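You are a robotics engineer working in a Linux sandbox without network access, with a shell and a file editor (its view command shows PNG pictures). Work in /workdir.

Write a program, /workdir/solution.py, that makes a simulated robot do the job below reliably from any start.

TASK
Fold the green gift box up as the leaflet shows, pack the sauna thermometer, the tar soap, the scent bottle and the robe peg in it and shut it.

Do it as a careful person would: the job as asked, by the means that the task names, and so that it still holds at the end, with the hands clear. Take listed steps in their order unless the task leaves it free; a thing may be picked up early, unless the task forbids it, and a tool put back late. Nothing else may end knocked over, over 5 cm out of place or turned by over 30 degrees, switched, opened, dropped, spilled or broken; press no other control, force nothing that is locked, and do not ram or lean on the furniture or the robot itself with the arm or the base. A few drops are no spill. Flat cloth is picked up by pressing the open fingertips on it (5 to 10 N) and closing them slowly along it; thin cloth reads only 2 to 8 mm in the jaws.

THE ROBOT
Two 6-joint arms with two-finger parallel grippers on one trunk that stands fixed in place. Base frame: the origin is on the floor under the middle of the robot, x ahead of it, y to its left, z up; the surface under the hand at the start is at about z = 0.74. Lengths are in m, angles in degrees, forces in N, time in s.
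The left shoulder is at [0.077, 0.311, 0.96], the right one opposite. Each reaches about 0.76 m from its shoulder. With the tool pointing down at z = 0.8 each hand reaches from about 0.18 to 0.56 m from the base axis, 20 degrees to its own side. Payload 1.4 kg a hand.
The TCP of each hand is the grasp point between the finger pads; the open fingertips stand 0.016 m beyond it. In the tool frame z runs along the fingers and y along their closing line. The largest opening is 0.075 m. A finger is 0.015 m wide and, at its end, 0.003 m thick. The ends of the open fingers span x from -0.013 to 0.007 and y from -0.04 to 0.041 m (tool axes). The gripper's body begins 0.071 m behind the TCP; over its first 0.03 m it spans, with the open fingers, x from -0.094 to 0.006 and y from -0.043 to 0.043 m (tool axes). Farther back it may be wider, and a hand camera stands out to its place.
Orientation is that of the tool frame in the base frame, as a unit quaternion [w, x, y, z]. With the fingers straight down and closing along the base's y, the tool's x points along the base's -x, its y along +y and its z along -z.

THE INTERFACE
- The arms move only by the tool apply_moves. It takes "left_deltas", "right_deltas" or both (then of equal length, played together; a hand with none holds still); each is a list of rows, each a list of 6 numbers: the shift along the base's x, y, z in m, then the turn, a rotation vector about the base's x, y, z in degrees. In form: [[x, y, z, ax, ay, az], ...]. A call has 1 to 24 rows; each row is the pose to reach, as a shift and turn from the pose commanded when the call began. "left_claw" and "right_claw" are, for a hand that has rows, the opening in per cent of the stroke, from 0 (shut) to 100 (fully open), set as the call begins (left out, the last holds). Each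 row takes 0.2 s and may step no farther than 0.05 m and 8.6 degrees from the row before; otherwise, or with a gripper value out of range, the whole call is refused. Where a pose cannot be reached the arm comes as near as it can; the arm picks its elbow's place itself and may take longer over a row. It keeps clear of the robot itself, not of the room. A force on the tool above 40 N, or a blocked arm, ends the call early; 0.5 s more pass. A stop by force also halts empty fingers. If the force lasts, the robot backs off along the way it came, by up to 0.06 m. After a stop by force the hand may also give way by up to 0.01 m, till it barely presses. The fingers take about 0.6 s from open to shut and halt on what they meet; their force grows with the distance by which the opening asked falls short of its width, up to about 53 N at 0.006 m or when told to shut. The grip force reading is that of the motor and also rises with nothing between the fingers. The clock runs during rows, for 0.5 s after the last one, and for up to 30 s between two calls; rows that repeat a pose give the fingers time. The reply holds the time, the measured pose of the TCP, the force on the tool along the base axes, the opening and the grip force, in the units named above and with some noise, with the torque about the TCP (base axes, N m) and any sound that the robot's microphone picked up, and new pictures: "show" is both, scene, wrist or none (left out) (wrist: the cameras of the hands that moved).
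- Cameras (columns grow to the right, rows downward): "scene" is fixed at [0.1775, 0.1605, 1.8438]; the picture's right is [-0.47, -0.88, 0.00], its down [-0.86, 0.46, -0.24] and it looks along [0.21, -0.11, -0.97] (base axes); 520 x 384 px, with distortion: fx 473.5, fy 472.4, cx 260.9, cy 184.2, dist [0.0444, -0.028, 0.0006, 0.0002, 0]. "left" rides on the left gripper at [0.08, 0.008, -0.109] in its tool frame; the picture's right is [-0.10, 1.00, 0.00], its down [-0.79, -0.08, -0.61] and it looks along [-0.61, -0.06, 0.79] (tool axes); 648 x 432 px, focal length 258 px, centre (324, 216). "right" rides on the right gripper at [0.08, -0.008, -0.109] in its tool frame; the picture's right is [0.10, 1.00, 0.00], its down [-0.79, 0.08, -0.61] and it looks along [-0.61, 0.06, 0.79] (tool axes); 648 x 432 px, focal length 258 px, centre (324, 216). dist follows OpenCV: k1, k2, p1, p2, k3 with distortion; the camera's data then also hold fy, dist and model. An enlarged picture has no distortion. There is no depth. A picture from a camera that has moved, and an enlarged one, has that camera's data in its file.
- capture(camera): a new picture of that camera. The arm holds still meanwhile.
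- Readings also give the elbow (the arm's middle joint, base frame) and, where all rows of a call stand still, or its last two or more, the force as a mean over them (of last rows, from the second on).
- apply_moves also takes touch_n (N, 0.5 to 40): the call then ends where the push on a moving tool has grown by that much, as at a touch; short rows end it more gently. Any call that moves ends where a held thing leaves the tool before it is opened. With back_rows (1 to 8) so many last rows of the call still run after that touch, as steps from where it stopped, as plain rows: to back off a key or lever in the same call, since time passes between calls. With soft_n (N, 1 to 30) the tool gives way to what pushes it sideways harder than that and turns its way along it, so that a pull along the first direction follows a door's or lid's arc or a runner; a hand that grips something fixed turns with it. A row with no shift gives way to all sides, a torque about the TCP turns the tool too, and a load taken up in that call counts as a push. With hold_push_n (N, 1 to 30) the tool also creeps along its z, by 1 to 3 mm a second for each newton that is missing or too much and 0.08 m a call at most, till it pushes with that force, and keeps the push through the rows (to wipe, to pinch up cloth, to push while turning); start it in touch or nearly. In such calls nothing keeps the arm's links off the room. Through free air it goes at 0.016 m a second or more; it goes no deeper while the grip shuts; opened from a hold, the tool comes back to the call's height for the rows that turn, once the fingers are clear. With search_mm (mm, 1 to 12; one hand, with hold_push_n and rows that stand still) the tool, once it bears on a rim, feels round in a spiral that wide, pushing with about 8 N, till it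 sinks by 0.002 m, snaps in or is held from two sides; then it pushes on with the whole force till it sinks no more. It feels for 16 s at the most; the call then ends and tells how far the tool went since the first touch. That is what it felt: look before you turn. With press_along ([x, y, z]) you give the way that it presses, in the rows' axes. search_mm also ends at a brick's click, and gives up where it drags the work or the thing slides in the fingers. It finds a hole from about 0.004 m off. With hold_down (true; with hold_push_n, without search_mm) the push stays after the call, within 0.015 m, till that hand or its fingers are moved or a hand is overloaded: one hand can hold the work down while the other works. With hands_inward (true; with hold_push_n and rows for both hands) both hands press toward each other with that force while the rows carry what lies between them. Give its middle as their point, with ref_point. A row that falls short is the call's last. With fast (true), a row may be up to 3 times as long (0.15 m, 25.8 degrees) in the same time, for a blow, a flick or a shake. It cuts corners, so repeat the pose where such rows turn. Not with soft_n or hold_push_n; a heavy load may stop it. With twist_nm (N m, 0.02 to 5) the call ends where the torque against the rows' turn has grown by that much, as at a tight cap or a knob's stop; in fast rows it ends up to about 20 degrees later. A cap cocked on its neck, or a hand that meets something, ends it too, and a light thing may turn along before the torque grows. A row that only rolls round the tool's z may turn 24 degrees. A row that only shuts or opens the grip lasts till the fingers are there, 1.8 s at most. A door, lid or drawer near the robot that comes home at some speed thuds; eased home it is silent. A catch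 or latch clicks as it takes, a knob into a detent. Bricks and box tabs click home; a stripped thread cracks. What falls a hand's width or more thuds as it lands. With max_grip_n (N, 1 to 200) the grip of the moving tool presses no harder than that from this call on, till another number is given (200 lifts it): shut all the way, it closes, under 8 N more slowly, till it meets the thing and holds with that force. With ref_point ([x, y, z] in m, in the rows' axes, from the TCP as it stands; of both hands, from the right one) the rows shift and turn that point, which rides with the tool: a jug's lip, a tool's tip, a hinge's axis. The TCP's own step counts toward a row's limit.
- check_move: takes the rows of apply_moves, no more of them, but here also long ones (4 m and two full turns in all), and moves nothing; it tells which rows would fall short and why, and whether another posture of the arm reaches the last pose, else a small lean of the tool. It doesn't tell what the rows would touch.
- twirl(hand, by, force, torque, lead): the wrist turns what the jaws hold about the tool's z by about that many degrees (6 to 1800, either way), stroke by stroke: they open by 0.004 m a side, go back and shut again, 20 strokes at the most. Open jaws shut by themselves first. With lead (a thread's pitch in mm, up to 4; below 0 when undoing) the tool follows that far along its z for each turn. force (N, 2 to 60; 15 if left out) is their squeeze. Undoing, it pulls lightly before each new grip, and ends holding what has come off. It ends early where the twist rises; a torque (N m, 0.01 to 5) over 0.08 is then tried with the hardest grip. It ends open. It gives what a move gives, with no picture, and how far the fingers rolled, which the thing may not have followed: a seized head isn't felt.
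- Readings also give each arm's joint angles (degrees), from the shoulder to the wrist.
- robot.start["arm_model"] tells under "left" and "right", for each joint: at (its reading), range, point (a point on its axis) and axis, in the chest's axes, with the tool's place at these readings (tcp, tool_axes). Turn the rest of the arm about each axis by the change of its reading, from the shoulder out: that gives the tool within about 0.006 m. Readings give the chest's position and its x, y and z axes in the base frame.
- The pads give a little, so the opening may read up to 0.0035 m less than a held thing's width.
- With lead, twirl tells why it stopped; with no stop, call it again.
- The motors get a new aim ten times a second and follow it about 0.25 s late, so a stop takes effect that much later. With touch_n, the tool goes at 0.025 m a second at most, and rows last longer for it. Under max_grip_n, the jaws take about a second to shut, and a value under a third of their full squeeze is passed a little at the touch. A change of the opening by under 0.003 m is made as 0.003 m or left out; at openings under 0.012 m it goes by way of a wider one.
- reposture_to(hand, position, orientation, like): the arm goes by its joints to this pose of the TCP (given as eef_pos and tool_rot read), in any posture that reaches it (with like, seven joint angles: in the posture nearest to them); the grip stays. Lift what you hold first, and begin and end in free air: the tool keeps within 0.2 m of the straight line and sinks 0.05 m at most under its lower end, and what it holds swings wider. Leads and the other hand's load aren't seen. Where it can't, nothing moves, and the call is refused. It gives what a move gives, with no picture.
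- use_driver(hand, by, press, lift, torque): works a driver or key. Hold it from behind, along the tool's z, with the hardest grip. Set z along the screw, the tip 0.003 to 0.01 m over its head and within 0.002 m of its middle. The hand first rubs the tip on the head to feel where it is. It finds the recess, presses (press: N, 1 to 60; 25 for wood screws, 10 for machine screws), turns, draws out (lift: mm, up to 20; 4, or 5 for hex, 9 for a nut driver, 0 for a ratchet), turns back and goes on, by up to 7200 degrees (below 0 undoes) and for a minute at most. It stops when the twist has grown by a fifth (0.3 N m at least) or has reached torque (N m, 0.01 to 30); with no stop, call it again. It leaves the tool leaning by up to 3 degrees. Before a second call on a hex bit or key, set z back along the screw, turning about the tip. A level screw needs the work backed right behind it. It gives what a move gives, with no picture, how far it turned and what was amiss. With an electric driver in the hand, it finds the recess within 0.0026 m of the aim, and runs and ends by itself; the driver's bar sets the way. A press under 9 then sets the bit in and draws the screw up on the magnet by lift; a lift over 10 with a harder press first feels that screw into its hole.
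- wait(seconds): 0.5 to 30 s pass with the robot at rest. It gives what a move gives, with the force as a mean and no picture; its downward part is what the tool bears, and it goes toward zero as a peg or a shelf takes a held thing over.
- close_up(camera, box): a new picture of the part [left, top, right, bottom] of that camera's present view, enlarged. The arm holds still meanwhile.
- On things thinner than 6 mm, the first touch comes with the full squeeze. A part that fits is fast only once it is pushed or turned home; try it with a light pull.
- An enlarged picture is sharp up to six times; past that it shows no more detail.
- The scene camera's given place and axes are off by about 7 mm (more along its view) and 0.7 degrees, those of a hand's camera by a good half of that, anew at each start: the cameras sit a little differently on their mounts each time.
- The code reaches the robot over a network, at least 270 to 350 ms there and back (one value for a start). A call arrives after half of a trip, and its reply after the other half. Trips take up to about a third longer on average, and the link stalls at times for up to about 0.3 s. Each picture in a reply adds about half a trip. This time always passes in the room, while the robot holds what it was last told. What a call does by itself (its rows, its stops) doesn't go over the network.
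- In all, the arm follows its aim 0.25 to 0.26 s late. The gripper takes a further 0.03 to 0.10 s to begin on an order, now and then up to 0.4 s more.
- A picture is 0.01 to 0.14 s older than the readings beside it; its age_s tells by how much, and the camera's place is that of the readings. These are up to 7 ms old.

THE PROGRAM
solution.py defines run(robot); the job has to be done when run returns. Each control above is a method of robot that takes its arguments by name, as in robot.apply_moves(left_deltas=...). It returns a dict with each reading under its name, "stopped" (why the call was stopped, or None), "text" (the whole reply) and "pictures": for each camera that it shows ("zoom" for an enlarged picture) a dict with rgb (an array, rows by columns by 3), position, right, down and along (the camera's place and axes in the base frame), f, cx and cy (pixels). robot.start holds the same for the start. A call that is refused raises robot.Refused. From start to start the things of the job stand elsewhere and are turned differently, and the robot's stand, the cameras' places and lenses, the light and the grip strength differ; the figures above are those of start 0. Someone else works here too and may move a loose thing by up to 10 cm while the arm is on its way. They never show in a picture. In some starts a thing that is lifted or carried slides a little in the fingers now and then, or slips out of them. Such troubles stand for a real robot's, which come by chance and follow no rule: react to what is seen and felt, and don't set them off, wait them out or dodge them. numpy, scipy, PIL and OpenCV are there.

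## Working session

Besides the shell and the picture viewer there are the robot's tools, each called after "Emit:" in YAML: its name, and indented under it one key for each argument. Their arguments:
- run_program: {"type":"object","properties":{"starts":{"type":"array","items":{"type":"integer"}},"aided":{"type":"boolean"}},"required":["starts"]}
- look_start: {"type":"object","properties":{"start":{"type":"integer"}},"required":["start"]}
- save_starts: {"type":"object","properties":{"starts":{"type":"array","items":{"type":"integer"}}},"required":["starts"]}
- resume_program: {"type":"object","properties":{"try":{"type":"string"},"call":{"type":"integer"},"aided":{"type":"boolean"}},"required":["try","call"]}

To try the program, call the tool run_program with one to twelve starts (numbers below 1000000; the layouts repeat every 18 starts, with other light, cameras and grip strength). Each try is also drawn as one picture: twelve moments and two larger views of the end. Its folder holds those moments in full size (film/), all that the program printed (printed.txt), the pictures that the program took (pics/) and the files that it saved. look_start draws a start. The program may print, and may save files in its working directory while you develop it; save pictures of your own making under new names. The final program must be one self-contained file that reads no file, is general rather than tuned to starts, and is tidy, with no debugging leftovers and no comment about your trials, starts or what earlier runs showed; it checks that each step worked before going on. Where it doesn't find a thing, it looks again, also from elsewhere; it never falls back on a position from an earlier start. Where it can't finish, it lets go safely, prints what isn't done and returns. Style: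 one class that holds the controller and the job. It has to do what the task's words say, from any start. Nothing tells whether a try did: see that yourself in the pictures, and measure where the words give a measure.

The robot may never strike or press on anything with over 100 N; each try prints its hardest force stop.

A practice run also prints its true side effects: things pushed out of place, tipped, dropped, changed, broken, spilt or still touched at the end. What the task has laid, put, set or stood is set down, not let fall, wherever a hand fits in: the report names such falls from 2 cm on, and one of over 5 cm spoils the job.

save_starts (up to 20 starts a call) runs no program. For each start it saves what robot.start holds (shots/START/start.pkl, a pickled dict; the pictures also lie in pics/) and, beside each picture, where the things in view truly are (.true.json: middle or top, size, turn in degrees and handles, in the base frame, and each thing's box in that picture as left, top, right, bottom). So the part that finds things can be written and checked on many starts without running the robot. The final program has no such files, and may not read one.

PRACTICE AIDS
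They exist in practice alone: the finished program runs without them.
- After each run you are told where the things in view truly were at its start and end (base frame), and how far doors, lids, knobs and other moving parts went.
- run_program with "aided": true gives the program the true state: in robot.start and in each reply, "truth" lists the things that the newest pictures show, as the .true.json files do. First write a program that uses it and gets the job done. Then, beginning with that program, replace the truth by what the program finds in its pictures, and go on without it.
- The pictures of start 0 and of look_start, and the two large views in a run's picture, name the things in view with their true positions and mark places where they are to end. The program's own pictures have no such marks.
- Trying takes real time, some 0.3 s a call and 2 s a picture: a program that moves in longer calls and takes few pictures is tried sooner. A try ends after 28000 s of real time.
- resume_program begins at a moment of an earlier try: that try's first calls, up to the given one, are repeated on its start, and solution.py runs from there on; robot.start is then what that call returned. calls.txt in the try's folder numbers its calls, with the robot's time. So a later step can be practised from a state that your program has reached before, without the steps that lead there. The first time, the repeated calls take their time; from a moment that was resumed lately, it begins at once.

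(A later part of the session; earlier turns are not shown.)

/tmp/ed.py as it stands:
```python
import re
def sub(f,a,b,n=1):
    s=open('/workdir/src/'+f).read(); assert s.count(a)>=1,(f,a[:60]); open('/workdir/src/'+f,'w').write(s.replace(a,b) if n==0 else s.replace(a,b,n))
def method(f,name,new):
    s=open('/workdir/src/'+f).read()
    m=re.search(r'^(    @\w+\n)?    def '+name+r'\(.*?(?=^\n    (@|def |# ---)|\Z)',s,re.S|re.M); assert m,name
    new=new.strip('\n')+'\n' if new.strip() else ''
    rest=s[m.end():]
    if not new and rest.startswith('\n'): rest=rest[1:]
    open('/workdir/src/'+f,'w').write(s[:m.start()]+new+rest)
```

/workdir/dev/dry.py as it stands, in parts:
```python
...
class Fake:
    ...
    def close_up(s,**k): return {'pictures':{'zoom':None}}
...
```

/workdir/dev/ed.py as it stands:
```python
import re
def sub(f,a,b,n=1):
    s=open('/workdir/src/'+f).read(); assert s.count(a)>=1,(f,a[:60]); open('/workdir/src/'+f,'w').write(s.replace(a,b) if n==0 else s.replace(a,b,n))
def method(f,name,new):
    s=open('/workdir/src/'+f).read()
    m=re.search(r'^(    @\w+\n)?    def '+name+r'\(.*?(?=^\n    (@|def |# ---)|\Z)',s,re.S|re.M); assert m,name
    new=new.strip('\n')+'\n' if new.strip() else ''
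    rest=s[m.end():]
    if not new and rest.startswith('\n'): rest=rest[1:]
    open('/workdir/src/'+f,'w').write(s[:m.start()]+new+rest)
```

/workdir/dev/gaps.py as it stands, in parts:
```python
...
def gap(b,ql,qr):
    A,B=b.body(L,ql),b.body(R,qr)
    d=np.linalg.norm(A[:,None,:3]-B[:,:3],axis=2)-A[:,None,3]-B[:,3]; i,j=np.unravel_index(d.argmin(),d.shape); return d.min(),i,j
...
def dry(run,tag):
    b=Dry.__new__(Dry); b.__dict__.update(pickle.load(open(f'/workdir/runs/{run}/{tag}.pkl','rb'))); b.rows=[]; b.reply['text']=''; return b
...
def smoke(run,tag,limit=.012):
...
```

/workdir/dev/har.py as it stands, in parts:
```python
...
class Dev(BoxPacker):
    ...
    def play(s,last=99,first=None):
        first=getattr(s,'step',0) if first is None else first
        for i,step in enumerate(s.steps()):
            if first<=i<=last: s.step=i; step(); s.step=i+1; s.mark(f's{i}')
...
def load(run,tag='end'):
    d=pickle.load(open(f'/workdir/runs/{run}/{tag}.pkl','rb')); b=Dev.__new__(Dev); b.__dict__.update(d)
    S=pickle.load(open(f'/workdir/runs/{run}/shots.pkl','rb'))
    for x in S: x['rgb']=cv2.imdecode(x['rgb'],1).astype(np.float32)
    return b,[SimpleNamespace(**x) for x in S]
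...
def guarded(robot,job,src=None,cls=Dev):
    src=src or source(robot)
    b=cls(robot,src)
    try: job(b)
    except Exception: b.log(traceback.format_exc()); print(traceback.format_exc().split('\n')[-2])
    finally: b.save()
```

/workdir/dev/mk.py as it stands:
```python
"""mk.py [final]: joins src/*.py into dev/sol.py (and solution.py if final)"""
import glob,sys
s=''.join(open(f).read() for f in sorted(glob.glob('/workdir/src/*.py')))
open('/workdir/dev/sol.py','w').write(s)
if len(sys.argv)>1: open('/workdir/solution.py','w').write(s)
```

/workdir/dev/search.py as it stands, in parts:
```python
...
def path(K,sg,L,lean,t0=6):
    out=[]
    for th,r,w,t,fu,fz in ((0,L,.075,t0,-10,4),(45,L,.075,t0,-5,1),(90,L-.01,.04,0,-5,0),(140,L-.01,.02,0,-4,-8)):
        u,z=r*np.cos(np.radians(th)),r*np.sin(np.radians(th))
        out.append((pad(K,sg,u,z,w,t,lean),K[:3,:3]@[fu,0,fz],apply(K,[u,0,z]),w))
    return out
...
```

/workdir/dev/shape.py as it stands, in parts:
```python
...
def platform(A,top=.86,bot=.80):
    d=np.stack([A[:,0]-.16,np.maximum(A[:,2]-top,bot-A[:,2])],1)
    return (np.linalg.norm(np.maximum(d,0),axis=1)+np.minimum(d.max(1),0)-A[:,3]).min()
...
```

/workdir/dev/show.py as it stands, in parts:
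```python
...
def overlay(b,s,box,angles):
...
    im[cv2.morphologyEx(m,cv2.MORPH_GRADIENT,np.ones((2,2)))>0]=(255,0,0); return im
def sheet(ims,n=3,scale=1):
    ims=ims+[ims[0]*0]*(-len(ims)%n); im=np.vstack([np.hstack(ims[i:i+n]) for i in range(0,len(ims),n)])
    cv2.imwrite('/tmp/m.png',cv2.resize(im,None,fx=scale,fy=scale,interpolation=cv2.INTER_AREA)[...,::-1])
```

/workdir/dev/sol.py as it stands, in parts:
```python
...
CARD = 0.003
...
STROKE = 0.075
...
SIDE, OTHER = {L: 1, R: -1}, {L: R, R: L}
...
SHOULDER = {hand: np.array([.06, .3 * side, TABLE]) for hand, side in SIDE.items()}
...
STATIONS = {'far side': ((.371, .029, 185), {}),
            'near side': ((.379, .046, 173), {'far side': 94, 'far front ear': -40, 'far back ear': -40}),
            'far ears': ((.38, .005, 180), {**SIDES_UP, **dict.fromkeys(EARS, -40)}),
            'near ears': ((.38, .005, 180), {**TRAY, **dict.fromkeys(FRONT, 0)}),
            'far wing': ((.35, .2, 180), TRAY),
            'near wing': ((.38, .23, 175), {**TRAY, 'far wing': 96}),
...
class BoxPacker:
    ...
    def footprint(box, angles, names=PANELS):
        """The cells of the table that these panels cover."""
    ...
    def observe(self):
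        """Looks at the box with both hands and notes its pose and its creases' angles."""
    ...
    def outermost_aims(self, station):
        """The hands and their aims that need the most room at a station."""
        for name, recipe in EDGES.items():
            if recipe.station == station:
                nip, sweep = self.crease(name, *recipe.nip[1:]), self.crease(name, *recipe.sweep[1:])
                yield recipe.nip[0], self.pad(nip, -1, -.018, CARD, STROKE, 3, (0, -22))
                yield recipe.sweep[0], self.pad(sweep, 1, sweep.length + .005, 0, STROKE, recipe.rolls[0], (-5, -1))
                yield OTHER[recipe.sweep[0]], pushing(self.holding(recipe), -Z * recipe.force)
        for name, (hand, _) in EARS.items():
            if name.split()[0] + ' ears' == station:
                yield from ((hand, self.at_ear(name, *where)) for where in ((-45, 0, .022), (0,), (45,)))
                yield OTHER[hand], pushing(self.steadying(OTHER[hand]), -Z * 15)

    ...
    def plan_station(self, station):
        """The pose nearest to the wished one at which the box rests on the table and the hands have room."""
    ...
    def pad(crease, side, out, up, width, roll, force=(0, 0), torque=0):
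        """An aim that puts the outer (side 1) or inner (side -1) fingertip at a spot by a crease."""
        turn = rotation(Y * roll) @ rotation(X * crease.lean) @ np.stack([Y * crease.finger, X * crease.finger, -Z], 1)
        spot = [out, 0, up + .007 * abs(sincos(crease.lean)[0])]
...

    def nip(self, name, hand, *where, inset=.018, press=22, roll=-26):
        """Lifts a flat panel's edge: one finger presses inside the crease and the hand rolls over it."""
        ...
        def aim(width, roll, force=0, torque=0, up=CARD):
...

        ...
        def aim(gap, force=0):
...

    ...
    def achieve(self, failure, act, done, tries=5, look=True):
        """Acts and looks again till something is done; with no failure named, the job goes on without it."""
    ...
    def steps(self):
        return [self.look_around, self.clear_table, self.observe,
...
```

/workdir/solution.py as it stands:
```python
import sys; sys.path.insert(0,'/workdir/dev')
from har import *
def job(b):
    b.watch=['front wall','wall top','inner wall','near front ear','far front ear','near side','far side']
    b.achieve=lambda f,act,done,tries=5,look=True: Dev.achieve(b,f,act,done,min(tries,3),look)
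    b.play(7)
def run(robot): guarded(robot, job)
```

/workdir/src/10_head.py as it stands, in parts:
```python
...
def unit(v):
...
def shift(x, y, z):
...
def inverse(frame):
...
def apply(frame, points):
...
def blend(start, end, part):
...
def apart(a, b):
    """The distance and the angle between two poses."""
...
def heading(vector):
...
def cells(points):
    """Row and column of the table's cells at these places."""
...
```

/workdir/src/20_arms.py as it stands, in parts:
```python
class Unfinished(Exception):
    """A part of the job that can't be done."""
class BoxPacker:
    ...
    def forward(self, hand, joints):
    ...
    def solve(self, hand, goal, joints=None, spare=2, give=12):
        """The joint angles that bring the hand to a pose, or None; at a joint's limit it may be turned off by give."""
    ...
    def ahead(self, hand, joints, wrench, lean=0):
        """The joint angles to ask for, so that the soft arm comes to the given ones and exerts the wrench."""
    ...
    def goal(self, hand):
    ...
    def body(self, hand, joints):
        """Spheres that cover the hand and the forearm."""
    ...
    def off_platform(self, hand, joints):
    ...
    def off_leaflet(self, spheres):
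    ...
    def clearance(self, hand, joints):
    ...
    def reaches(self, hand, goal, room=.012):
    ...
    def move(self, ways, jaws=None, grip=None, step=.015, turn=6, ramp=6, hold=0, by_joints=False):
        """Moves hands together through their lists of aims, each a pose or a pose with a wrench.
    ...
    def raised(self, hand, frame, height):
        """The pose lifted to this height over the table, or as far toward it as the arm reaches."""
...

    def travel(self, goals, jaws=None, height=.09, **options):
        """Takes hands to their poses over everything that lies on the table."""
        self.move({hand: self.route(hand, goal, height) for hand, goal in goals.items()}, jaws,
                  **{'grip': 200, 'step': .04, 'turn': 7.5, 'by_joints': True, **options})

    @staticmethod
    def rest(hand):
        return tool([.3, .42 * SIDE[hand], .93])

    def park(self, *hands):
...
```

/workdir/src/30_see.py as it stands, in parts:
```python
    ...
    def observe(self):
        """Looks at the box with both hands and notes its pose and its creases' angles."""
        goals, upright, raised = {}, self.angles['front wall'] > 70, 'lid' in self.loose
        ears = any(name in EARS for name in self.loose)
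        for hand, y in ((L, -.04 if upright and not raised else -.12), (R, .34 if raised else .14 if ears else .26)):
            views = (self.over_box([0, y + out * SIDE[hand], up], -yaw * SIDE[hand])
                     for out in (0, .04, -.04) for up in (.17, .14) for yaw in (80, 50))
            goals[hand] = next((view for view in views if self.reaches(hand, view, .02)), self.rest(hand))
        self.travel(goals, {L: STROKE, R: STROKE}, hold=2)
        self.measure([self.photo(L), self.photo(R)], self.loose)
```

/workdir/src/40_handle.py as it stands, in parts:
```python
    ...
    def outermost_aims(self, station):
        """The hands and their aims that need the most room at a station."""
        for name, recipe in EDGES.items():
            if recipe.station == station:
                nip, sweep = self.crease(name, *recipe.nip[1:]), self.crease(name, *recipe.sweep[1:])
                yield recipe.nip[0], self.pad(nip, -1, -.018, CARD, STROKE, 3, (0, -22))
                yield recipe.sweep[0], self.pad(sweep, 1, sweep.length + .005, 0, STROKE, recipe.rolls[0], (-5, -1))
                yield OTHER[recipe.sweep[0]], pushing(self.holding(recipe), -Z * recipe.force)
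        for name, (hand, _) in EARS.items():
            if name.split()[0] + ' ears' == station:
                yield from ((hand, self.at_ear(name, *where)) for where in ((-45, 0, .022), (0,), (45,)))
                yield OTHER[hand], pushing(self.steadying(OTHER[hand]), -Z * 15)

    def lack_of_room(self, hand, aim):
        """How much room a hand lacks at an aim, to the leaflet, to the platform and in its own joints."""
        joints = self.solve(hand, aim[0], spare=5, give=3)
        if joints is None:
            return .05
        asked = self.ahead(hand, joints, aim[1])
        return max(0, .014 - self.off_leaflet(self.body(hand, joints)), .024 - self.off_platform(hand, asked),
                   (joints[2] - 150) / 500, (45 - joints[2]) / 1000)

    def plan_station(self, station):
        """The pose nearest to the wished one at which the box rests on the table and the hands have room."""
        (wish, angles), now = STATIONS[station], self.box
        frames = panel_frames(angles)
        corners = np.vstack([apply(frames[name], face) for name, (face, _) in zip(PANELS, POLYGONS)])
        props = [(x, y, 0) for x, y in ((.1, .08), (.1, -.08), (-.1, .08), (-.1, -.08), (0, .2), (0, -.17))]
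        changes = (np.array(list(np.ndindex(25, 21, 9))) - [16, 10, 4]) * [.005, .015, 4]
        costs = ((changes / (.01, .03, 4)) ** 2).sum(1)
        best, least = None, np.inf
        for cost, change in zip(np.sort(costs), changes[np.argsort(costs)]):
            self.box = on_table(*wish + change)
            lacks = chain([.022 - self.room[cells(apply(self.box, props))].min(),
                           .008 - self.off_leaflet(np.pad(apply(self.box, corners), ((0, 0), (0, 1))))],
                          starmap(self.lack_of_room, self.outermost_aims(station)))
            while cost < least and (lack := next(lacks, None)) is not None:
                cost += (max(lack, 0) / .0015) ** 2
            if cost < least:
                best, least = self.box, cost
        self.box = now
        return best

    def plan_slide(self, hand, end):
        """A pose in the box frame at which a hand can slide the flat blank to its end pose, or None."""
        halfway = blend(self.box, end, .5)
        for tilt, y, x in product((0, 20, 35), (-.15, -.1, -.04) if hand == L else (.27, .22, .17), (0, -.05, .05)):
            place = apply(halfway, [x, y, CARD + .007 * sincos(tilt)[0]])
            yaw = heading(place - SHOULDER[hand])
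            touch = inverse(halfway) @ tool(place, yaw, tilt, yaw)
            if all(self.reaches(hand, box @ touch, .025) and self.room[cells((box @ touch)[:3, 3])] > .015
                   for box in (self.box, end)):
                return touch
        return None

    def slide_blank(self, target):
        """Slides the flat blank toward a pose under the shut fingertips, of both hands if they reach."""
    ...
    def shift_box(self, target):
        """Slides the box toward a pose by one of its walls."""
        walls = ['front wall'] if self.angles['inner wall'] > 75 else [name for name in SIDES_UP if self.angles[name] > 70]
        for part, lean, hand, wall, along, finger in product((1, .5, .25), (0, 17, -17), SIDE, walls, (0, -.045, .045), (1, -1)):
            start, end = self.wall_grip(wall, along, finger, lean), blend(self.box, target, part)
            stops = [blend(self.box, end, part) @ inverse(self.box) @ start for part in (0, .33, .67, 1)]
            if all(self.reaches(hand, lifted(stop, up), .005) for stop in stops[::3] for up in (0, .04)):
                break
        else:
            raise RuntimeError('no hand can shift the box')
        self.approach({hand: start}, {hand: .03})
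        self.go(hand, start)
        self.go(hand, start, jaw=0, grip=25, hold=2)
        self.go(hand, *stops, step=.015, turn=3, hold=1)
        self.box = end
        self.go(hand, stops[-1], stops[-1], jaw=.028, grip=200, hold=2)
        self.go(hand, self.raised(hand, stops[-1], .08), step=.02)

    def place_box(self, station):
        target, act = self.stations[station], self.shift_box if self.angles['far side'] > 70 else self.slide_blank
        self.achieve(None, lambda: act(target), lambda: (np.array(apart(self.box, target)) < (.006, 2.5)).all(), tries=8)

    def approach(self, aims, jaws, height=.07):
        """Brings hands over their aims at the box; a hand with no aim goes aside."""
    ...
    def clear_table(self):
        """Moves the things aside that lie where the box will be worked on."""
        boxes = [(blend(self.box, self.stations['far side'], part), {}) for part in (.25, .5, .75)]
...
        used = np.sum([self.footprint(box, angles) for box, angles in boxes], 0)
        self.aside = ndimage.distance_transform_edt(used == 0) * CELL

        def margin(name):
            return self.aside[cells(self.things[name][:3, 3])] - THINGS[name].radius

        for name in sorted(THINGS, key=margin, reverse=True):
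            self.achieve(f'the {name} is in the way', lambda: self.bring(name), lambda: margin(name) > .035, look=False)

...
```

```bash
cd /workdir; cat > /tmp/e3.py <<'EOF'
import sys; sys.path.insert(0,'/workdir/dev')
from ed import *
sub('40_handle.py',".024 - self.off_platform",".02 - self.off_platform")
sub('40_handle.py','''        boxes = [(blend(self.box, self.stations['far side'], part), {}) for part in (.25, .5, .75)]
        boxes += [(self.stations[station], angles) for station, (_, angles) in STATIONS.items()]
        used = np.sum([self.footprint(box, angles) for box, angles in boxes], 0)
''','''        stops = [self.box, *self.stations.values()]
        used = sum(self.footprint(blend(start, end, part), angles) for part in (.25, .5, .75, 1)
                   for start, end, (_, angles) in zip(stops, stops[1:], STATIONS.values()))
''')
EOF
python3 /tmp/e3.py; python3 dev/mk.py; cat > /tmp/q.py <<'EOF'
import sys,time; sys.path.insert(0,'/workdir/dev')
from keys import *
for run in sys.argv[1:]: smoke(run,'s2',.010)
EOF
(tools/py /tmp/q.py 097_start3 097_start1 > /tmp/o1 2>&1 &  tools/py /tmp/q.py 097_start14 097_start2 > /tmp/o2 2>&1; wait); cat /tmp/o1 /tmp/o2 | sed 's/np.float64//g' | cut -c1-330
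```

```text
== 097_start3 {'far side': ((0.326), (-0.031), -171), 'near side': ((0.364), (0.136), 173), 'far ears': ((0.3), (-0.13), -172), 'near ears': ((0.375), (-0.025), 180), 'far wing': ((0.34), (0.2), 176), 'near wing': ((0.37), (0.29), 179), 'lid': ((0.35), (0.0), 180)}
  step 3 nip:1325 [311. 304.  13. 157.  -5. 158.]
  step 3 nip:1326 [323. 337.  16. 157.  -3. 158.]
  step 3 nip:1329 [288. 311.  24. 157.   7. 158.]
  step 4 shift_box:1139 [260. 254.   7. 157.   9. 158.]
  step 4 shift_box:1140 [263. 262.   7. 157.   9. 158.]
  step 4 shift_box:1141 [276. 274.   5. 157.   7. 158.]
  step 4 shift_box:1143 [311. 311.   5. 157.   7. 158.]
  step 4 observe:960 [-11.  -9.  36.  44.  38.  44.]
  step 4 sweep:1369>approach:1152 [-14. -15.  19.  43.  17.  44.]
  step 4 sweep:1370>hold_down:1339 [81. 81. 19. 11. 17.  4.]
  step 4 sweep:1371 [67. 51.  3. 11.  6.  7.]
  step 4 sweep:1381 [28. 30. 45. 11. 47.  9.]
  step 4 sweep:1392 [29. 34. 39. 11. 41.  7.]
  TROUBLE a pose is out of the left hand's reach achieve:1690>fold:1462>fold_ear:1436>go:556>move:523
  TROUBLE a pose is out of the left hand's reach achieve:1690>fold:1462>fold_ear:1436>go:556>move:523
  TROUBLE a pose is out of the left hand's reach achieve:1690>fold:1462>fold_ear:1436>go:556>move:523
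  TROUBLE a pose is out of the left hand's reach achieve:1690>fold:1462>fold_ear:1436>go:556>move:523
  TROUBLE a pose is out of the left hand's reach achieve:1690>fold:1462>fold_ear:1436>go:556>move:523
  step 5 FAILED Traceback (most recent call last):
  File "/workdir/dev/gaps.py", line 83, in smoke
    try: step()
         ~~~~^^
  File "/workdir/dev/sol.py", line 1466, in fold_ears
    self.achieve(f'the {name} is not folded in', partial(fold, name), lambda: self.angles[name] > 78)
    ~~~~~~~~~~~~^^^^^^^^^^^^^^^^^^^^^^^^^^^^^^^^^^^^^^^^^^^^^^^^^^^^^^^^^^^^^^^^^^^^^^^^^^^^^^^^^^^^^
  File "/workdir/dev/sol.py", line 1697, in achieve
    raise Unfinished(failure)
sol.Unfinished: the far front ear is not folded in

== 097_start1 {'far side': ((0.371), (0.029), -175), 'near side': ((0.394), (0.046), 173), 'far ears': ((0.36), (-0.025), -176), 'near ears': ((0.395), (0.005), 176), 'far wing': ((0.35), (0.215), 180), 'near wing': ((0.395), (0.245), 179), 'lid': ((0.35), (0.0), 180)}
  step 4 observe:960 [-19. -12.  67.  64.  67.  50.]
  step 4 sweep:1369>approach:1152 [ -8.  -7.  46. 102.  43. 107.]
  step 10 sweep:1377 [  8.  24.  75. 124.  80. 127.]
== 097_start14 {'far side': ((0.366), (0.029), -175), 'near side': ((0.379), (0.046), 173), 'far ears': ((0.355), (0.035), 172), 'near ears': ((0.4), (0.005), 176), 'far wing': ((0.35), (0.215), 180), 'near wing': ((0.385), (0.245), 175), 'lid': ((0.35), (0.0), 180)}
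  step 4 observe:960 [-25. -29.  63.  51.  63.  54.]
  step 4 sweep:1369>approach:1152 [-12. -14.  29.  98.  29.  97.]
  step 8 observe:960 [  9.   9.  96. 115.  99. 115.]
  step 10 sweep:1377 [  3.  20. 101.  93.  82. 106.]
  step 10 sweep:1381 [  5.  11. 101. 104.  87. 112.]
  step 10 sweep:1392 [  5.  20. 101.  97.  91.  99.]
  step 16 shut_lid:1650 [10. 26. 86. 76. 78. 79.]
== 097_start2 {'far side': ((0.371), (0.029), -175), 'near side': ((0.384), (0.061), 173), 'far ears': ((0.365), (0.005), 180), 'near ears': ((0.395), (0.005), 180), 'far wing': ((0.35), (0.215), 180), 'near wing': ((0.39), (0.23), 179), 'lid': ((0.35), (0.0), 180)}
  step 3 sweep:1369>approach:1152 [ 16.   8.  76. 114.  76. 118.]
  step 4 observe:960 [-15. -20.  84.  66.  90.  60.]
  step 4 sweep:1369>approach:1152 [-21. -23.  34. 111.  41. 114.]
  step 8 observe:960 [ 14.   9. 109. 115. 108. 120.]
  step 10 sweep:1377 [  8.  20. 101. 119. 103. 128.]
  step 10 sweep:1381 [ 10.  10. 101. 126. 103. 130.]
  step 10 sweep:1392 [  9.  10. 101. 121. 100. 122.]
```

```bash
cd /workdir; cat > /tmp/q.py <<'EOF'
import sys,time; sys.path.insert(0,'/workdir/dev')
from keys import *
b=dry('097_start14','s4'); b.loose=['near side','near front ear','near back ear']; b.angles['near side']=0
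b.nip('near side',*EDGES['near side'].nip); b.rows=[]; b.observe()
for r in b.rows: print(round(gap(b,r[0][L],r[0][R])[0]*1000),gap(b,r[0][L],r[0][R])[1:],*[apply(inverse(b.box),b.forward(h,r[0][h])[:3,3]).round(2) for h in SIDE])
print(len(SPHERES))
EOF
tools/py /tmp/q.py; cat dev/meas.py dev/show.py
```

```text
193 ((23), (52)) [ 0.12 -0.36  0.19] [0.12 0.03 0.09]
190 ((24), (52)) [ 0.11 -0.35  0.19] [0.11 0.04 0.1 ]
184 ((26), (52)) [ 0.1  -0.34  0.19] [0.1  0.04 0.1 ]
174 ((28), (52)) [ 0.08 -0.33  0.19] [0.09 0.05 0.11]
162 ((28), (52)) [ 0.07 -0.32  0.19] [0.08 0.05 0.11]
150 ((28), (52)) [ 0.06 -0.3   0.19] [0.07 0.06 0.12]
138 ((28), (52)) [ 0.05 -0.29  0.18] [0.07 0.07 0.12]
126 ((28), (52)) [ 0.04 -0.27  0.18] [0.06 0.07 0.13]
115 ((28), (52)) [ 0.03 -0.26  0.18] [0.05 0.08 0.13]
106 ((28), (52)) [ 0.03 -0.24  0.18] [0.04 0.09 0.14]
97 ((28), (52)) [ 0.02 -0.22  0.18] [0.03 0.1  0.14]
91 ((28), (52)) [ 0.01 -0.2   0.18] [0.03 0.1  0.15]
77 ((28), (30)) [ 0.01 -0.18  0.18] [0.02 0.11 0.16]
64 ((28), (31)) [ 0.   -0.16  0.17] [0.01 0.12 0.16]
50 ((28), (31)) [ 0.   -0.14  0.17] [0.01 0.13 0.17]
39 ((28), (31)) [ 0.   -0.12  0.17] [0.   0.14 0.17]
39 ((28), (31)) [ 0.   -0.12  0.17] [0.   0.14 0.17]
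39 ((28), (31)) [ 0.   -0.12  0.17] [0.   0.14 0.17]
39 ((28), (31)) [ 0.   -0.12  0.17] [0.   0.14 0.17]
52
"""offline test of measure on saved observe photos"""
from har import *
def cases(run,kind='observe'):
    b,S=load(run); S=[s for s in S if hasattr(s,'tbox') and kind in s.where]
    if kind=='observe': return b,[(S[i],S[i+1]) for i in range(0,len(S)-1,2)]
    return b,[(s,) for s in S]
def test(run,kind='observe',show=True,every=1):
    b,C=cases(run,kind); out=[]
    for ph in C[::every]:
        s=ph[-1]; b.box=s.box; b.angles=dict(s.angles); T=b.W@s.tbox
        names=getattr(s,'loose',None)
        if names is None: names=[k for k in PANELS if k in s.tangles and abs(s.angles[k]-s.tangles[k])>1.5]
        if kind!='observe': names=()
        t0=time.time(); BoxPacker.measure(b,ph,names); d=inverse(T)@b.box
        e={k:b.angles[k]-s.tangles[k] for k in PANELS if k in names and k in s.tangles}
        out.append((d[0,3]*1000,d[1,3]*1000,heading(d[:,0]),e,s.tangles))
        if show: print(s.n,f'{time.time()-t0:.1f}s {d[0,3]*1000:.1f},{d[1,3]*1000:.1f},{heading(d[:,0]):.1f}',' '.join(f'{short(k)}{s.tangles[k]:.0f}{v:+.0f}' for k,v in e.items() if abs(v)>1.5))
    return out
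if __name__=='__main__':
    for r in sys.argv[1:]: print(r); test(r)
from har import *
def overlay(b,s,box,angles):
    m=b.drawn(inverse(b.camera(s))@box,angles); im=np.clip(s.rgb*1.2,0,255).astype(np.uint8)
    im[cv2.morphologyEx(m,cv2.MORPH_GRADIENT,np.ones((2,2)))>0]=(255,0,0); return im
def sheet(ims,n=3,scale=1):
    ims=ims+[ims[0]*0]*(-len(ims)%n); im=np.vstack([np.hstack(ims[i:i+n]) for i in range(0,len(ims),n)])
    cv2.imwrite('/tmp/m.png',cv2.resize(im,None,fx=scale,fy=scale,interpolation=cv2.INTER_AREA)[...,::-1])
```

```bash
cd /workdir; cat > /tmp/q.py <<'EOF'
import sys,time; sys.path.insert(0,'/workdir/dev')
from keys import *
b=dry('097_start14','s3'); b.stations={n:b.plan_station(n) for n in STATIONS}; b.steps()[4]()
last=None
for r in b.rows:
    g=gap(b,r[0][L],r[0][R])
    if g[0]<.03: print(r[2][-40:],round(g[0]*1000),g[1:],*[apply(inverse(b.box),b.forward(h,r[0][h])[:3,3]).round(2) for h in SIDE])
EOF
tools/py /tmp/q.py | awk 'NR%2==0' | head -40
```

```text
1411>sweep:1369>approach:1152>travel:582 4 ((29), (31)) [ 0.02 -0.09  0.15] [-0.01  0.11  0.15]
1411>sweep:1369>approach:1152>travel:582 -22 ((31), (31)) [ 0.04 -0.06  0.14] [-0.01  0.09  0.13]
1411>sweep:1369>approach:1152>travel:582 -1 ((13), (11)) [ 0.06 -0.04  0.12] [-0.02  0.06  0.11]
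1411>sweep:1369>approach:1152>travel:582 26 ((13), (9)) [ 0.09 -0.02  0.11] [-0.03  0.04  0.1 ]
ieve:1690>fold:1411>sweep:1381>step:1353 27 ((7), (9)) [ 0.06 -0.01  0.03] [-0.04  0.02  0.  ]
ieve:1690>fold:1411>sweep:1381>step:1353 26 ((7), (9)) [ 0.05 -0.01  0.03] [-0.04  0.02  0.  ]
ieve:1690>fold:1411>sweep:1381>step:1353 25 ((7), (9)) [ 0.05 -0.01  0.03] [-0.04  0.02  0.  ]
ieve:1690>fold:1411>sweep:1381>step:1353 24 ((7), (9)) [ 0.05 -0.01  0.02] [-0.04  0.02  0.  ]
ieve:1690>fold:1411>sweep:1392>step:1353 26 ((7), (9)) [ 0.06 -0.01  0.03] [-0.04  0.02  0.  ]
ieve:1690>fold:1411>sweep:1392>step:1353 29 ((7), (9)) [ 0.06 -0.01  0.04] [-0.04  0.02  0.  ]
1413>achieve:1695>observe:960>travel:582 5 ((13), (9)) [ 0.08 -0.03  0.1 ] [-0.03  0.04  0.1 ]
1413>achieve:1695>observe:960>travel:582 -9 ((31), (39)) [ 0.05 -0.05  0.12] [-0.02  0.06  0.11]
1413>achieve:1695>observe:960>travel:582 -25 ((31), (31)) [ 0.03 -0.07  0.14] [-0.01  0.09  0.13]
1413>achieve:1695>observe:960>travel:582 5 ((29), (31)) [ 0.01 -0.09  0.15] [-0.01  0.11  0.15]
```

```bash
cd /workdir; cat > /tmp/q.py <<'EOF'
import sys,time; sys.path.insert(0,'/workdir/dev')
from show import *
b,S=load('097_start2'); S=[s for s in S if 'observe' in s.where and 200<s.n<210]
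print([(s.n,s.hand) for s in S])
ims=[overlay(b,s,b.W@s.tbox,s.tangles) for s in S[-2:]]
sheet(ims,2)
EOF
tools/py /tmp/q.py
```

```text
[(207, 'left'), (208, 'right')]
```

View /tmp/m.png

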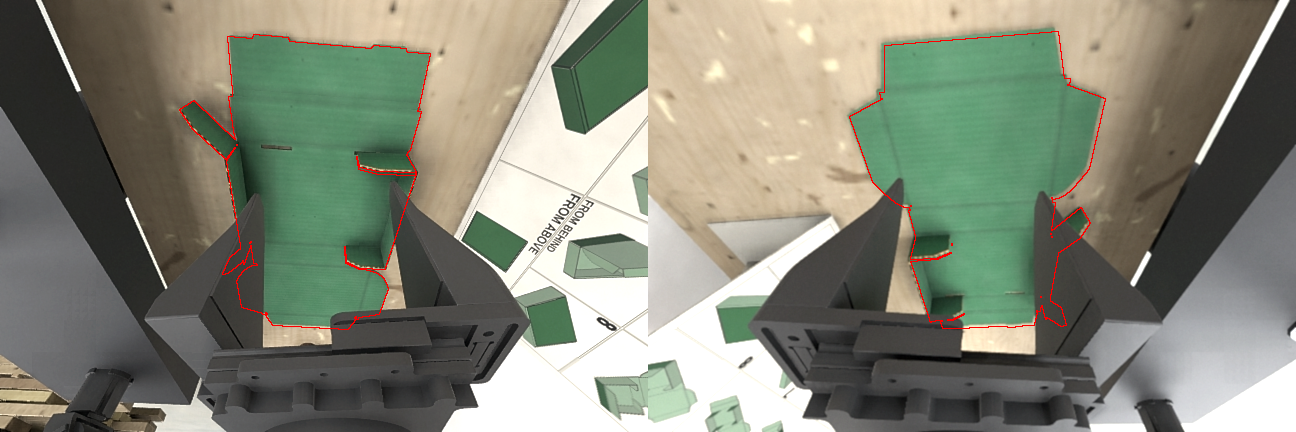

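```bash
cd /workdir; cat > /tmp/e4.py <<'EOF'
import sys; sys.path.insert(0,'/workdir/dev')
from ed import *
sub('30_see.py',".14 if ears else .26",".22 if ears else .26")
sub('30_see.py',"self.travel(goals, {L: STROKE, R: STROKE}, hold=2)\n        self.measure","self.travel(goals, dict.fromkeys(SIDE, 0 if ears else STROKE), hold=2)\n        self.measure")
method('20_arms.py','route','''
    def route(self, hand, goal, height, aside):
        """Poses that lead a hand to its goal at a height, clear of the leaflet and the platform."""
        way = [self.raised(hand, end, height) for end in (self.goal(hand), goal)]
        first, last = (self.solve(hand, end) for end in way)
        if first is None or last is None:
            raise RuntimeError(f'a pose is out of the {self.arms[hand].name} hand\\'s reach')
        room = min(.03, self.clearance(hand, first), self.clearance(hand, last)) - .004
        for joints in np.linspace(first, last, 6)[1:-1]:
            stop = self.raised(hand, shift(0, aside * SIDE[hand], 0) @ self.forward(hand, joints), height)
            inward = unit((SHOULDER[hand] - stop[:3, 3]) * [1, 1, 0])
            detours = (shift(*inward * far) @ stop for far in (0, .02, -.02, .04, -.04, .06, .08, .1, .13, .16))
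            way.insert(-1, next((detour for detour in detours if self.reaches(hand, detour, room)), stop))
        return way + [goal]

    def between(self, *poses):
        """The gap between the left and the right arm at these poses."""
        joints = list(map(self.solve, SIDE, poses))
        if any(part is None for part in joints):
            return 0
        left, right = map(self.body, SIDE, joints)
        return (np.linalg.norm(left[:, None, :3] - right[:, :3], axis=2) - left[:, 3:] - right[:, 3]).min()
''')
method('20_arms.py','travel','''
    def travel(self, goals, jaws=None, height=.09, **options):
        """Takes hands to their poses over everything that lies on the table, and round each other."""
        for aside in (0, .025, .05):
            routes = {hand: self.route(hand, goal, height, aside) for hand, goal in goals.items()}
            if len(routes) < 2 or min(map(self.between, routes[L][1:-2], routes[R][1:-2])) > .025:
                break
        self.move(routes, jaws, **{'grip': 200, 'step': .04, 'turn': 7.5, 'by_joints': True, **options})
''')
method('40_handle.py','lack_of_room','''
    def lack_of_room(self, hand, aim):
        """How much room a hand lacks at an aim, to the leaflet, to the platform and in its own joints."""
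        joints = self.solve(hand, aim[0], spare=5, give=10)
        if joints is None:
            return .05
        asked = self.ahead(hand, joints, aim[1])
        return max(.014 - self.off_leaflet(self.body(hand, joints)), .02 - self.off_platform(hand, asked),
                   (joints[2] - 150) / 500, (45 - joints[2]) / 1000, (apart(self.forward(hand, joints), aim[0])[1] - 5) / 1000)
''')
sub('40_handle.py',"((-45, 0, .022), (0,), (45,))","((-45, 0, .022), (0,), (90,), (150,))")
EOF
python3 /tmp/e4.py; python3 dev/mk.py; cat > dev/smk.py <<'EOF'
import sys,time; sys.path.insert(0,'/workdir/dev')
from keys import *
for run in sys.argv[1:]: smoke(run,'s2',.008)
EOF
cat > tools/smk <<'EOF'
#!/bin/bash
cd /workdir; printf '%s\n' "$@" | xargs -P2 -I{} sh -c 'tools/py dev/smk.py {} > /tmp/smk_{} 2>&1'; for r in "$@"; do sed 's/np.float64//g; s/[()]//g' /tmp/smk_$r | grep -v '^  File\|^    ' | uniq | cut -c1-260; done
EOF
chmod +x tools/smk; tools/smk 097_start3 097_start1 097_start14 097_start2
```

```text
== 097_start3 {'far side': 0.326, -0.031, -171, 'near side': 0.364, 0.136, 173, 'far ears': 0.3, 0.14, 180, 'near ears': 0.375, -0.025, 180, 'far wing': 0.34, 0.2, 176, 'near wing': 0.37, 0.29, 179, 'lid': 0.35, 0.0, 180}
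  step 3 nip:1336 [311. 304.  13. 157.  -5. 158.]
  step 3 nip:1337 [323. 337.  16. 157.  -3. 158.]
  step 3 nip:1340 [288. 311.  24. 157.   7. 158.]
  step 4 shift_box:1150 [260. 254.   7. 157.   9. 158.]
  step 4 shift_box:1151 [263. 262.   7. 157.   9. 158.]
  step 4 shift_box:1152 [276. 274.   5. 157.   7. 158.]
  step 4 shift_box:1154 [311. 311.   5. 157.   7. 158.]
  step 4 sweep:1381>hold_down:1350 [81. 81. 19. 11. 17.  4.]
  step 4 sweep:1382 [67. 51.  3. 11.  6.  7.]
  step 4 sweep:1403 [29. 34. 39. 11. 41.  7.]
  step 5 shift_box:1151 [311. 311.   6. 157.   8. 158.]
  step 5 fold_ear:1446 [157. 166.  18.  -3.  10.  -3.]
  step 8 sweep:1405>lift_off:1354 [17.  8. 70. 66. 73. 77.]
  TROUBLE a pose is out of the right hand's reach achieve:1701>fold:1418>nip:1340>go:556>move:523
  step 10 FAILED Traceback most recent call last:
sol.Unfinished: the flap is not folded up

== 097_start1 {'far side': 0.371, 0.029, -175, 'near side': 0.394, 0.046, 173, 'far ears': 0.355, -0.025, 180, 'near ears': 0.395, 0.005, 176, 'far wing': 0.35, 0.215, 180, 'near wing': 0.395, 0.245, 179, 'lid': 0.35, 0.0, 180}
  step 10 sweep:1388 [  8.  24.  75. 124.  80. 127.]
== 097_start14 {'far side': 0.366, 0.029, -175, 'near side': 0.379, 0.046, 173, 'far ears': 0.355, 0.035, 172, 'near ears': 0.4, 0.005, 176, 'far wing': 0.35, 0.215, 180, 'near wing': 0.385, 0.245, 175, 'lid': 0.35, 0.0, 180}
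  step 10 sweep:1388 [  3.  20. 101.  93.  82. 106.]
  step 10 sweep:1392 [  5.  11. 101. 104.  87. 112.]
  step 10 sweep:1403 [  5.  20. 101.  97.  91.  99.]
== 097_start2 {'far side': 0.371, 0.029, -175, 'near side': 0.384, 0.061, 173, 'far ears': 0.365, 0.005, 180, 'near ears': 0.395, 0.005, 180, 'far wing': 0.35, 0.215, 180, 'near wing': 0.39, 0.23, 179, 'lid': 0.35, 0.0, 180}
  step 10 sweep:1388 [  8.  20. 101. 119. 103. 128.]
```

```bash
cd /workdir; cat > /tmp/e4.py <<'EOF'
import sys; sys.path.insert(0,'/workdir/dev')
from ed import *
sub('40_handle.py',"((-45, 0, .022), (0,), (90,), (150,))","((-45, 0, .022), (-15,), (0,), (30,), (90,), (150,))")
sub('40_handle.py',"""                yield recipe.nip[0], self.pad(nip, -1, -.018, CARD, STROKE, 3, (0, -22))
""","""                yield from ((recipe.nip[0], self.pad(nip, -1, -.018, CARD, .065, roll, (0, -22))) for roll in (3, -26))
""")
EOF
python3 /tmp/e4.py; python3 dev/mk.py; sed -n '1336,1340p;1446p' dev/sol.py; tools/smk 097_start3 097_start14
```

```text
        self.go(hand, aim(opening, 2.5, up=.008), aim(opening, 2.5), aim(opening, 2.5, press))
        self.go(hand, aim(span + .001, 3, press), jaw=span - .016, grip=7, hold=1)
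        self.go(hand, aim(span, 3, press), grip=10.5)
        width = self.arms[hand].width
        self.go(hand, aim(width, 3, press), aim(width, -2, press, .2), aim(width - .001, roll / 2, press - 1, .3),
        self.go(hand, aim(start, 0, .022), *map(aim, np.linspace(start, 0, 4)))
== 097_start3 {'far side': 0.331, -0.016, -167, 'near side': 0.359, 0.091, -179, 'far ears': 0.3, 0.14, 180, 'near ears': 0.375, -0.025, 180, 'far wing': 0.345, 0.2, 176, 'near wing': 0.365, 0.155, -177, 'lid': 0.35, 0.0, 180}
  step 3 nip:1336 [332. 325.  10. 157. -12. 158.]
  step 3 nip:1337 [347. 360.  12. 157. -10. 158.]
  step 3 nip:1340 [308. 328.  20. 157.  -2. 158.]
  step 4 shift_box:1151 [288. 287.   6. 157.   9. 158.]
  step 4 shift_box:1152 [296. 294.   5. 157.   8. 158.]
  step 4 shift_box:1154 [325. 321.   5. 157.   8. 158.]
  step 4 nip:1336 [185. 183. 159.  13. 165.   3.]
  step 4 nip:1337 [200. 221. 159.  15. 165.   6.]
  step 4 nip:1338 [200. 221. 159.  16. 165.   6.]
  step 4 sweep:1382 [65. 49.  5. 17.  1. 14.]
  step 5 shift_box:1151 [334. 329.   5. 157.   8. 158.]
  step 5 fold_ear:1446 [157. 166.  18.  -3.  10.  -3.]
  step 8 sweep:1405>lift_off:1354 [17.  8. 65. 71. 69. 81.]
== 097_start14 {'far side': 0.366, 0.029, -175, 'near side': 0.379, 0.046, 173, 'far ears': 0.355, 0.035, 172, 'near ears': 0.4, 0.005, 176, 'far wing': 0.345, 0.2, 180, 'near wing': 0.38, 0.245, 175, 'lid': 0.35, 0.0, 180}
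  step 10 sweep:1388 [  3.  19.  96.  89.  77. 102.]
  step 10 sweep:1392 [  5.  11.  96. 100.  82. 107.]
  step 10 sweep:1403 [ 5. 20. 96. 92. 86. 95.]
```

```bash
cd /workdir; cat > /tmp/e4.py <<'EOF'
import sys; sys.path.insert(0,'/workdir/dev')
from ed import *
method('40_handle.py','lack_of_room','''
    def lack_of_room(self, hand, aim):
        """How much room a hand lacks at an aim: to the leaflet, to the platform or in its own joints."""
        joints = self.solve(hand, aim[0], spare=3)
        if joints is None:
            return .05
        return max(.012 - self.off_leaflet(self.body(hand, joints)),
                   1.5 * (.02 - self.off_platform(hand, self.ahead(hand, joints, aim[1]))),
                   (joints[2] - 150) / 500, (45 - joints[2]) / 1000,
                   (apart(self.forward(hand, joints), aim[0])[1] - 6) / 1000)
''')
sub('40_handle.py',"(np.array(list(np.ndindex(25, 21, 9))) - [16, 10, 4])","(np.array(list(np.ndindex(31, 21, 9))) - [22, 10, 4])")
sub('40_handle.py',"sweep.length + .005, 0, STROKE, recipe.rolls[0], (-5, -1))","sweep.length + .008, 0, STROKE, recipe.rolls[0], (0, -1))")
EOF
python3 /tmp/e4.py; python3 dev/mk.py; cat > /tmp/q.py <<'EOF'
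import sys,time; sys.path.insert(0,'/workdir/dev')
from keys import *
for run in ('097_start3',):
  b=dry(run,'s2'); print(run,b.leaflet[:3,3],heading(b.leaflet[:,1])-90)
  for st in STATIONS:
    t=time.time(); B=b.plan_station(st); t=time.time()-t; b.box=B
    print('  ',st,B[:2,3].round(3),round(heading(B[:,0])%360),f'{t:.1f}s',[max(0,round(1000*b.lack_of_room(*a))) for a in b.outermost_aims(st)],b.room[cells(apply(B,[(x, y, 0) for x, y in ((.1, .08), (.1, -.08), (-.1, .08), (-.1, -.08), (0, .2), (0, -.17))]))].min())
EOF
tools/py /tmp/q.py &
tools/smk 097_start3; wait
```

```text
097_start3 [ 0.5   -0.024  0.74 ] 7.5
   far side [ 0.331 -0.016] 193 2.1s [0, 0, 1, 0] 0.05946427498927403
   near side [0.369 0.076] 177 7.6s [4, 0, 12, 1] 0.008
   far ears [0.28  0.035] 184 33.2s [4, 0, 0, 0, 0, 3, 0, 0, 0, 0, 0, 0, 0, 0] 0.06013318551349164
   near ears [ 0.39 -0.1 ] 184 3.4s [1, 0, 2, 0, 0, 4, 0, 0, 0, 3, 0, 0, 0, 0] 0.016
   far wing [0.345 0.2  ] 176 0.5s [0, 0, 0, 0] 0.04308131845707603
   near wing [0.365 0.155] 183 1.4s [1, 0, 0, 0, 0, 0, 0, 0] 0.02
   lid [0.35 0.  ] 180 0.5s [] 0.036000000000000004
== 097_start3 {'far side': 0.331, -0.016, -167, 'near side': 0.369, 0.076, 177, 'far ears': 0.28, 0.035, -176, 'near ears': 0.39, -0.1, -176, 'far wing': 0.345, 0.2, 176, 'near wing': 0.365, 0.155, -177, 'lid': 0.35, 0.0, 180}
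  step 3 nip:1337 [332. 325.  10. 157. -12. 158.]
  step 3 nip:1338 [347. 360.  12. 157. -10. 158.]
  step 3 nip:1341 [308. 328.  20. 157.  -2. 158.]
  TROUBLE no hand can shift the box achieve:1702><lambda>:1160>shift_box:1149
  step 4 shift_box:1152 [282. 280.   7. 157.   9. 158.]
  step 4 shift_box:1153 [287. 286.   5. 157.   8. 158.]
  step 4 shift_box:1155 [299. 297.   5. 157.   8. 158.]
  step 4 sweep:1383 [66. 47.  9. 16.  7. 13.]
  step 5 shift_box:1152 [306. 304.   5. 157.   8. 158.]
  step 5 fold_ear:1447 [156. 171.   8.  15.   5.  15.]
  step 8 nip:1337 [289. 280.  14. 157.   3. 158.]
```

```bash
cd /workdir; cat > /tmp/e4.py <<'EOF'
import sys; sys.path.insert(0,'/workdir/dev')
from ed import *
sub('40_handle.py',"props = [(x, y, 0) for x, y in ((.1, .08), (.1, -.08), (-.1, .08), (-.1, -.08), (0, .2), (0, -.17))]",
 "props = [(x, y, 0) for x, y in (*product((-.08, .08), (-.07, .07)), (0, .2), (0, -.17))]")
sub('40_handle.py',"""        for tilt, y, x in product((0, 20, 35), (-.15, -.1, -.04) if hand == L else (.27, .22, .17), (0, -.05, .05)):
""","""        spots = (.26, .22, .17) if hand == R else (-.04,) if self.angles['front wall'] > 10 else (-.15, -.1, -.04)
        for tilt, y, x in product((0, 20, 35), spots, (0, -.05, .05)):
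""")
sub('40_handle.py',"""            raise RuntimeError('no hand can shift the box')
""","""            return self.slide_blank(target)
""")
sub('40_handle.py','"""Slides the box toward a pose by one of its walls."""','"""Slides the box toward a pose, by one of its walls where a hand can grip one."""')
method('40_handle.py','place_box','''
    def place_box(self, station):
        target = self.stations[station]
        self.achieve(None, lambda: self.shift_box(target), lambda: np.less(apart(self.box, target), (.006, 2.5)).all(), 8)
''')
EOF
python3 /tmp/e4.py; python3 dev/mk.py; tools/py /tmp/q.py &
tools/smk 097_start3; wait
```

```text
097_start3 [ 0.5   -0.024  0.74 ] 7.5
   far side [ 0.331 -0.016] 193 2.2s [0, 0, 1, 0] 0.05946427498927403
   near side [0.374 0.076] 177 5.1s [0, 1, 5, 6] 0.0
   far ears [0.28  0.035] 184 32.1s [4, 0, 0, 0, 0, 3, 0, 0, 0, 0, 0, 0, 0, 0] 0.06013318551349164
   near ears [ 0.39  -0.085] 184 1.1s [0, 0, 1, 0, 0, 3, 0, 0, 0, 2, 0, 0, 0, 0] 0.014422205101855956
   far wing [0.345 0.2  ] 176 0.5s [0, 0, 0, 0] 0.04308131845707603
   near wing [0.375 0.185] 179 0.6s [1, 0, 0, 0, 0, 0, 0, 0] 0.012
   lid [0.35 0.  ] 180 0.4s [] 0.036000000000000004
== 097_start3 {'far side': 0.331, -0.016, -167, 'near side': 0.374, 0.076, 177, 'far ears': 0.28, 0.035, -176, 'near ears': 0.39, -0.085, -176, 'far wing': 0.345, 0.2, 176, 'near wing': 0.375, 0.185, 179, 'lid': 0.35, 0.0, 180}
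  step 3 nip:1338 [332. 325.  10. 157. -12. 158.]
  step 3 nip:1339 [347. 360.  12. 157. -10. 158.]
  step 3 nip:1342 [308. 328.  20. 157.  -2. 158.]
  step 4 shift_box:1154 [301. 298.   5. 157.   8. 158.]
  step 4 shift_box:1156 [326. 319.   5. 157.   8. 158.]
  step 4 sweep:1383>hold_down:1352 [76. 79. 28.  6. 24.  2.]
  step 4 sweep:1384 [66. 51. 17.  6. 19.  2.]
  step 4 sweep:1390 [42. 42. 26.  6. 63. 10.]
  step 4 sweep:1394 [27. 26. 60.  6. 60.  7.]
  step 4 sweep:1405 [30. 32. 52.  6. 50.  4.]
  step 5 shift_box:1154 [309. 308.   6. 157.  -0. 158.]
  step 5 shift_box:1156 [309. 308.   6. 157.  -0. 158.]
  step 5 shift_box:1157 [307. 302.  10. 157.   6. 158.]
  step 8 nip:1338 [289. 280.  14. 157.   3. 158.]
```

```bash
cd /workdir; cat > solution.py <<'EOF'
import sys; sys.path.insert(0,'/workdir/dev')
from har import *
class T(Dev):
    count=0
    def check_box(s,hand,names=()):
        super().check_box(hand,names)
        if names:
            s.count+=1
            if s.count==1: raise RuntimeError('forced')
            if s.count==2: s.robot.capture(camera='right'); s.robot.close_up(camera='left',box=[216,60,432,204]); s.robot.close_up(camera='scene',box=[200,110,340,215]); raise Unfinished('stop')
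def job(b):
    b.watch=['back wall','lid','far wing','near wing','far side','near side','far back ear']
    b.play()
def run(robot): guarded(robot, job, cls=T)
EOF
```

```text
(no output)
```

Emit:
resume_program:
  try: "097_start2"
  call: 471
  aided: true

```text
start 2: the program ran to its end; ended at 1204 s after 52 calls; force stops 0; side effects: wj box lid is still touched; picture: runs/099_start2/film.png
truly, at the start (base frame, m): green gift box middle [0.35, 0.085, 0.741], turned 165.0 degrees; sauna thermometer middle [0.409, 0.457, 0.752], turned -136.0 degrees; green gift box inside top [0.349, 0.083, 0.743], turned 165.0 degrees; tar soap middle [0.53, 0.381, 0.752], turned 133.0 degrees; scent bottle middle [0.516, -0.092, 0.752], turned -89.0 degrees; robe peg middle [0.389, -0.323, 0.755], turned -73.0 degrees; green gift box lid flap middle [0.273, -0.207, 0.741], turned to 0.0 degrees (shut 90.0, open 0.0); green gift box left lid wing middle [0.408, -0.147, 0.741], turned to 0.0 degrees (shut 90.0, open 0.0); green gift box lid middle [0.297, -0.115, 0.741], turned to 0.0 degrees (shut 90.0, open 0.0); green gift box right front ear middle [0.255, 0.221, 0.741], turned to -0.0 degrees (shut 90.0, open 0.0); green gift box inner wall middle [0.39, 0.24, 0.741], turned to -0.0 degrees (shut 90.0, open 0.0); green gift box right lid wing middle [0.185, -0.088, 0.741], turned to 0.0 degrees (shut 90.0, open 0.0); green gift box wall top middle [0.383, 0.214, 0.741], turned to -0.0 degrees (shut 90.0, open 0.0); green gift box front wall middle [0.376, 0.187, 0.741], turned to -0.0 degrees (shut 90.0, open 0.0); green gift box left back ear middle [0.444, -0.049, 0.741], turned to 0.0 degrees (shut 90.0, open 0.0); green gift box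 back wall middle [0.323, -0.017, 0.741], turned to -0.0 degrees (shut 90.0, open 0.0)
truly, at the end (base frame, m): green gift box middle [0.356, 0.011, 0.741], turned -179.0 degrees; sauna thermometer middle [0.403, 0.013, 0.755], turned 91.0 degrees; tar soap middle [0.345, -0.02, 0.755], turned 89.0 degrees; scent bottle middle [0.294, 0.007, 0.755], turned -88.0 degrees; robe peg middle [0.344, 0.044, 0.758], turned -33.0 degrees; green gift box lid middle [0.357, -0.013, 0.838], turned to 52.0 degrees (shut 90.0, open 0.0); green gift box back wall middle [0.358, -0.071, 0.766], turned to 88.8 degrees (shut 90.0, open 0.0); green gift box wall top middle [0.355, 0.089, 0.79], turned to 80.8 degrees (shut 90.0, open 0.0); green gift box lid flap middle [0.355, 0.066, 0.881], turned to 54.8 degrees (shut 90.0, open 0.0); green gift box left back ear middle [0.432, -0.066, 0.765], turned to 89.5 degrees (shut 90.0, open 0.0); green gift box front wall middle [0.354, 0.092, 0.766], turned to 89.5 degrees (shut 90.0, open 0.0); green gift box inner wall middle [0.355, 0.085, 0.767], turned to 98.2 degrees (shut 90.0, open 0.0); green gift box left lid wing middle [0.452, 0.004, 0.826], turned to 94.9 degrees (shut 90.0, open 0.0); green gift box right lid wing middle [0.263, -0.001, 0.826], turned to 99.3 degrees (shut 90.0, open 0.0); green gift box left side middle [0.457, 0.013, 0.766], turned to 91.1 degrees (shut 90.0, open 0.0); green gift box right side middle [0.255, 0.008, 0.766], turned to 91.4 degrees (shut 90.0, open 0.0)
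truly, parts that move: green gift box lid flap turns from 90 (shut) to 0 (open) degrees: 0 at the start, 0 to 98.7 on the way, 54.8 at the end; green gift box left lid wing turns from 90 (shut) to 0 (open) degrees: 0 at the start, 0 to 164.9 on the way, 94.9 at the end; green gift box lid turns from 90 (shut) to 0 (open) degrees: 0 at the start, -0.4 to 70.2 on the way, 52 at the end; green gift box right front ear turns from 90 (shut) to 0 (open) degrees: -0 at the start, -77.7 to 161.6 on the way, 89.6 at the end; green gift box inner wall turns from 90 (shut) to 0 (open) degrees: -0 at the start, -0.2 to 109 on the way, 98.2 at the end; green gift box right lid wing turns from 90 (shut) to 0 (open) degrees: 0 at the start, 0 to 172 on the way, 99.3 at the end; green gift box wall top turns from 90 (shut) to 0 (open) degrees: -0 at the start, -0.3 to 97.1 on the way, 80.8 at the end; green gift box front wall turns from 90 (shut) to 0 (open) degrees: -0 at the start, -0.1 to 90.6 on the way, 89.5 at the end
sol.Unfinished: stop
```

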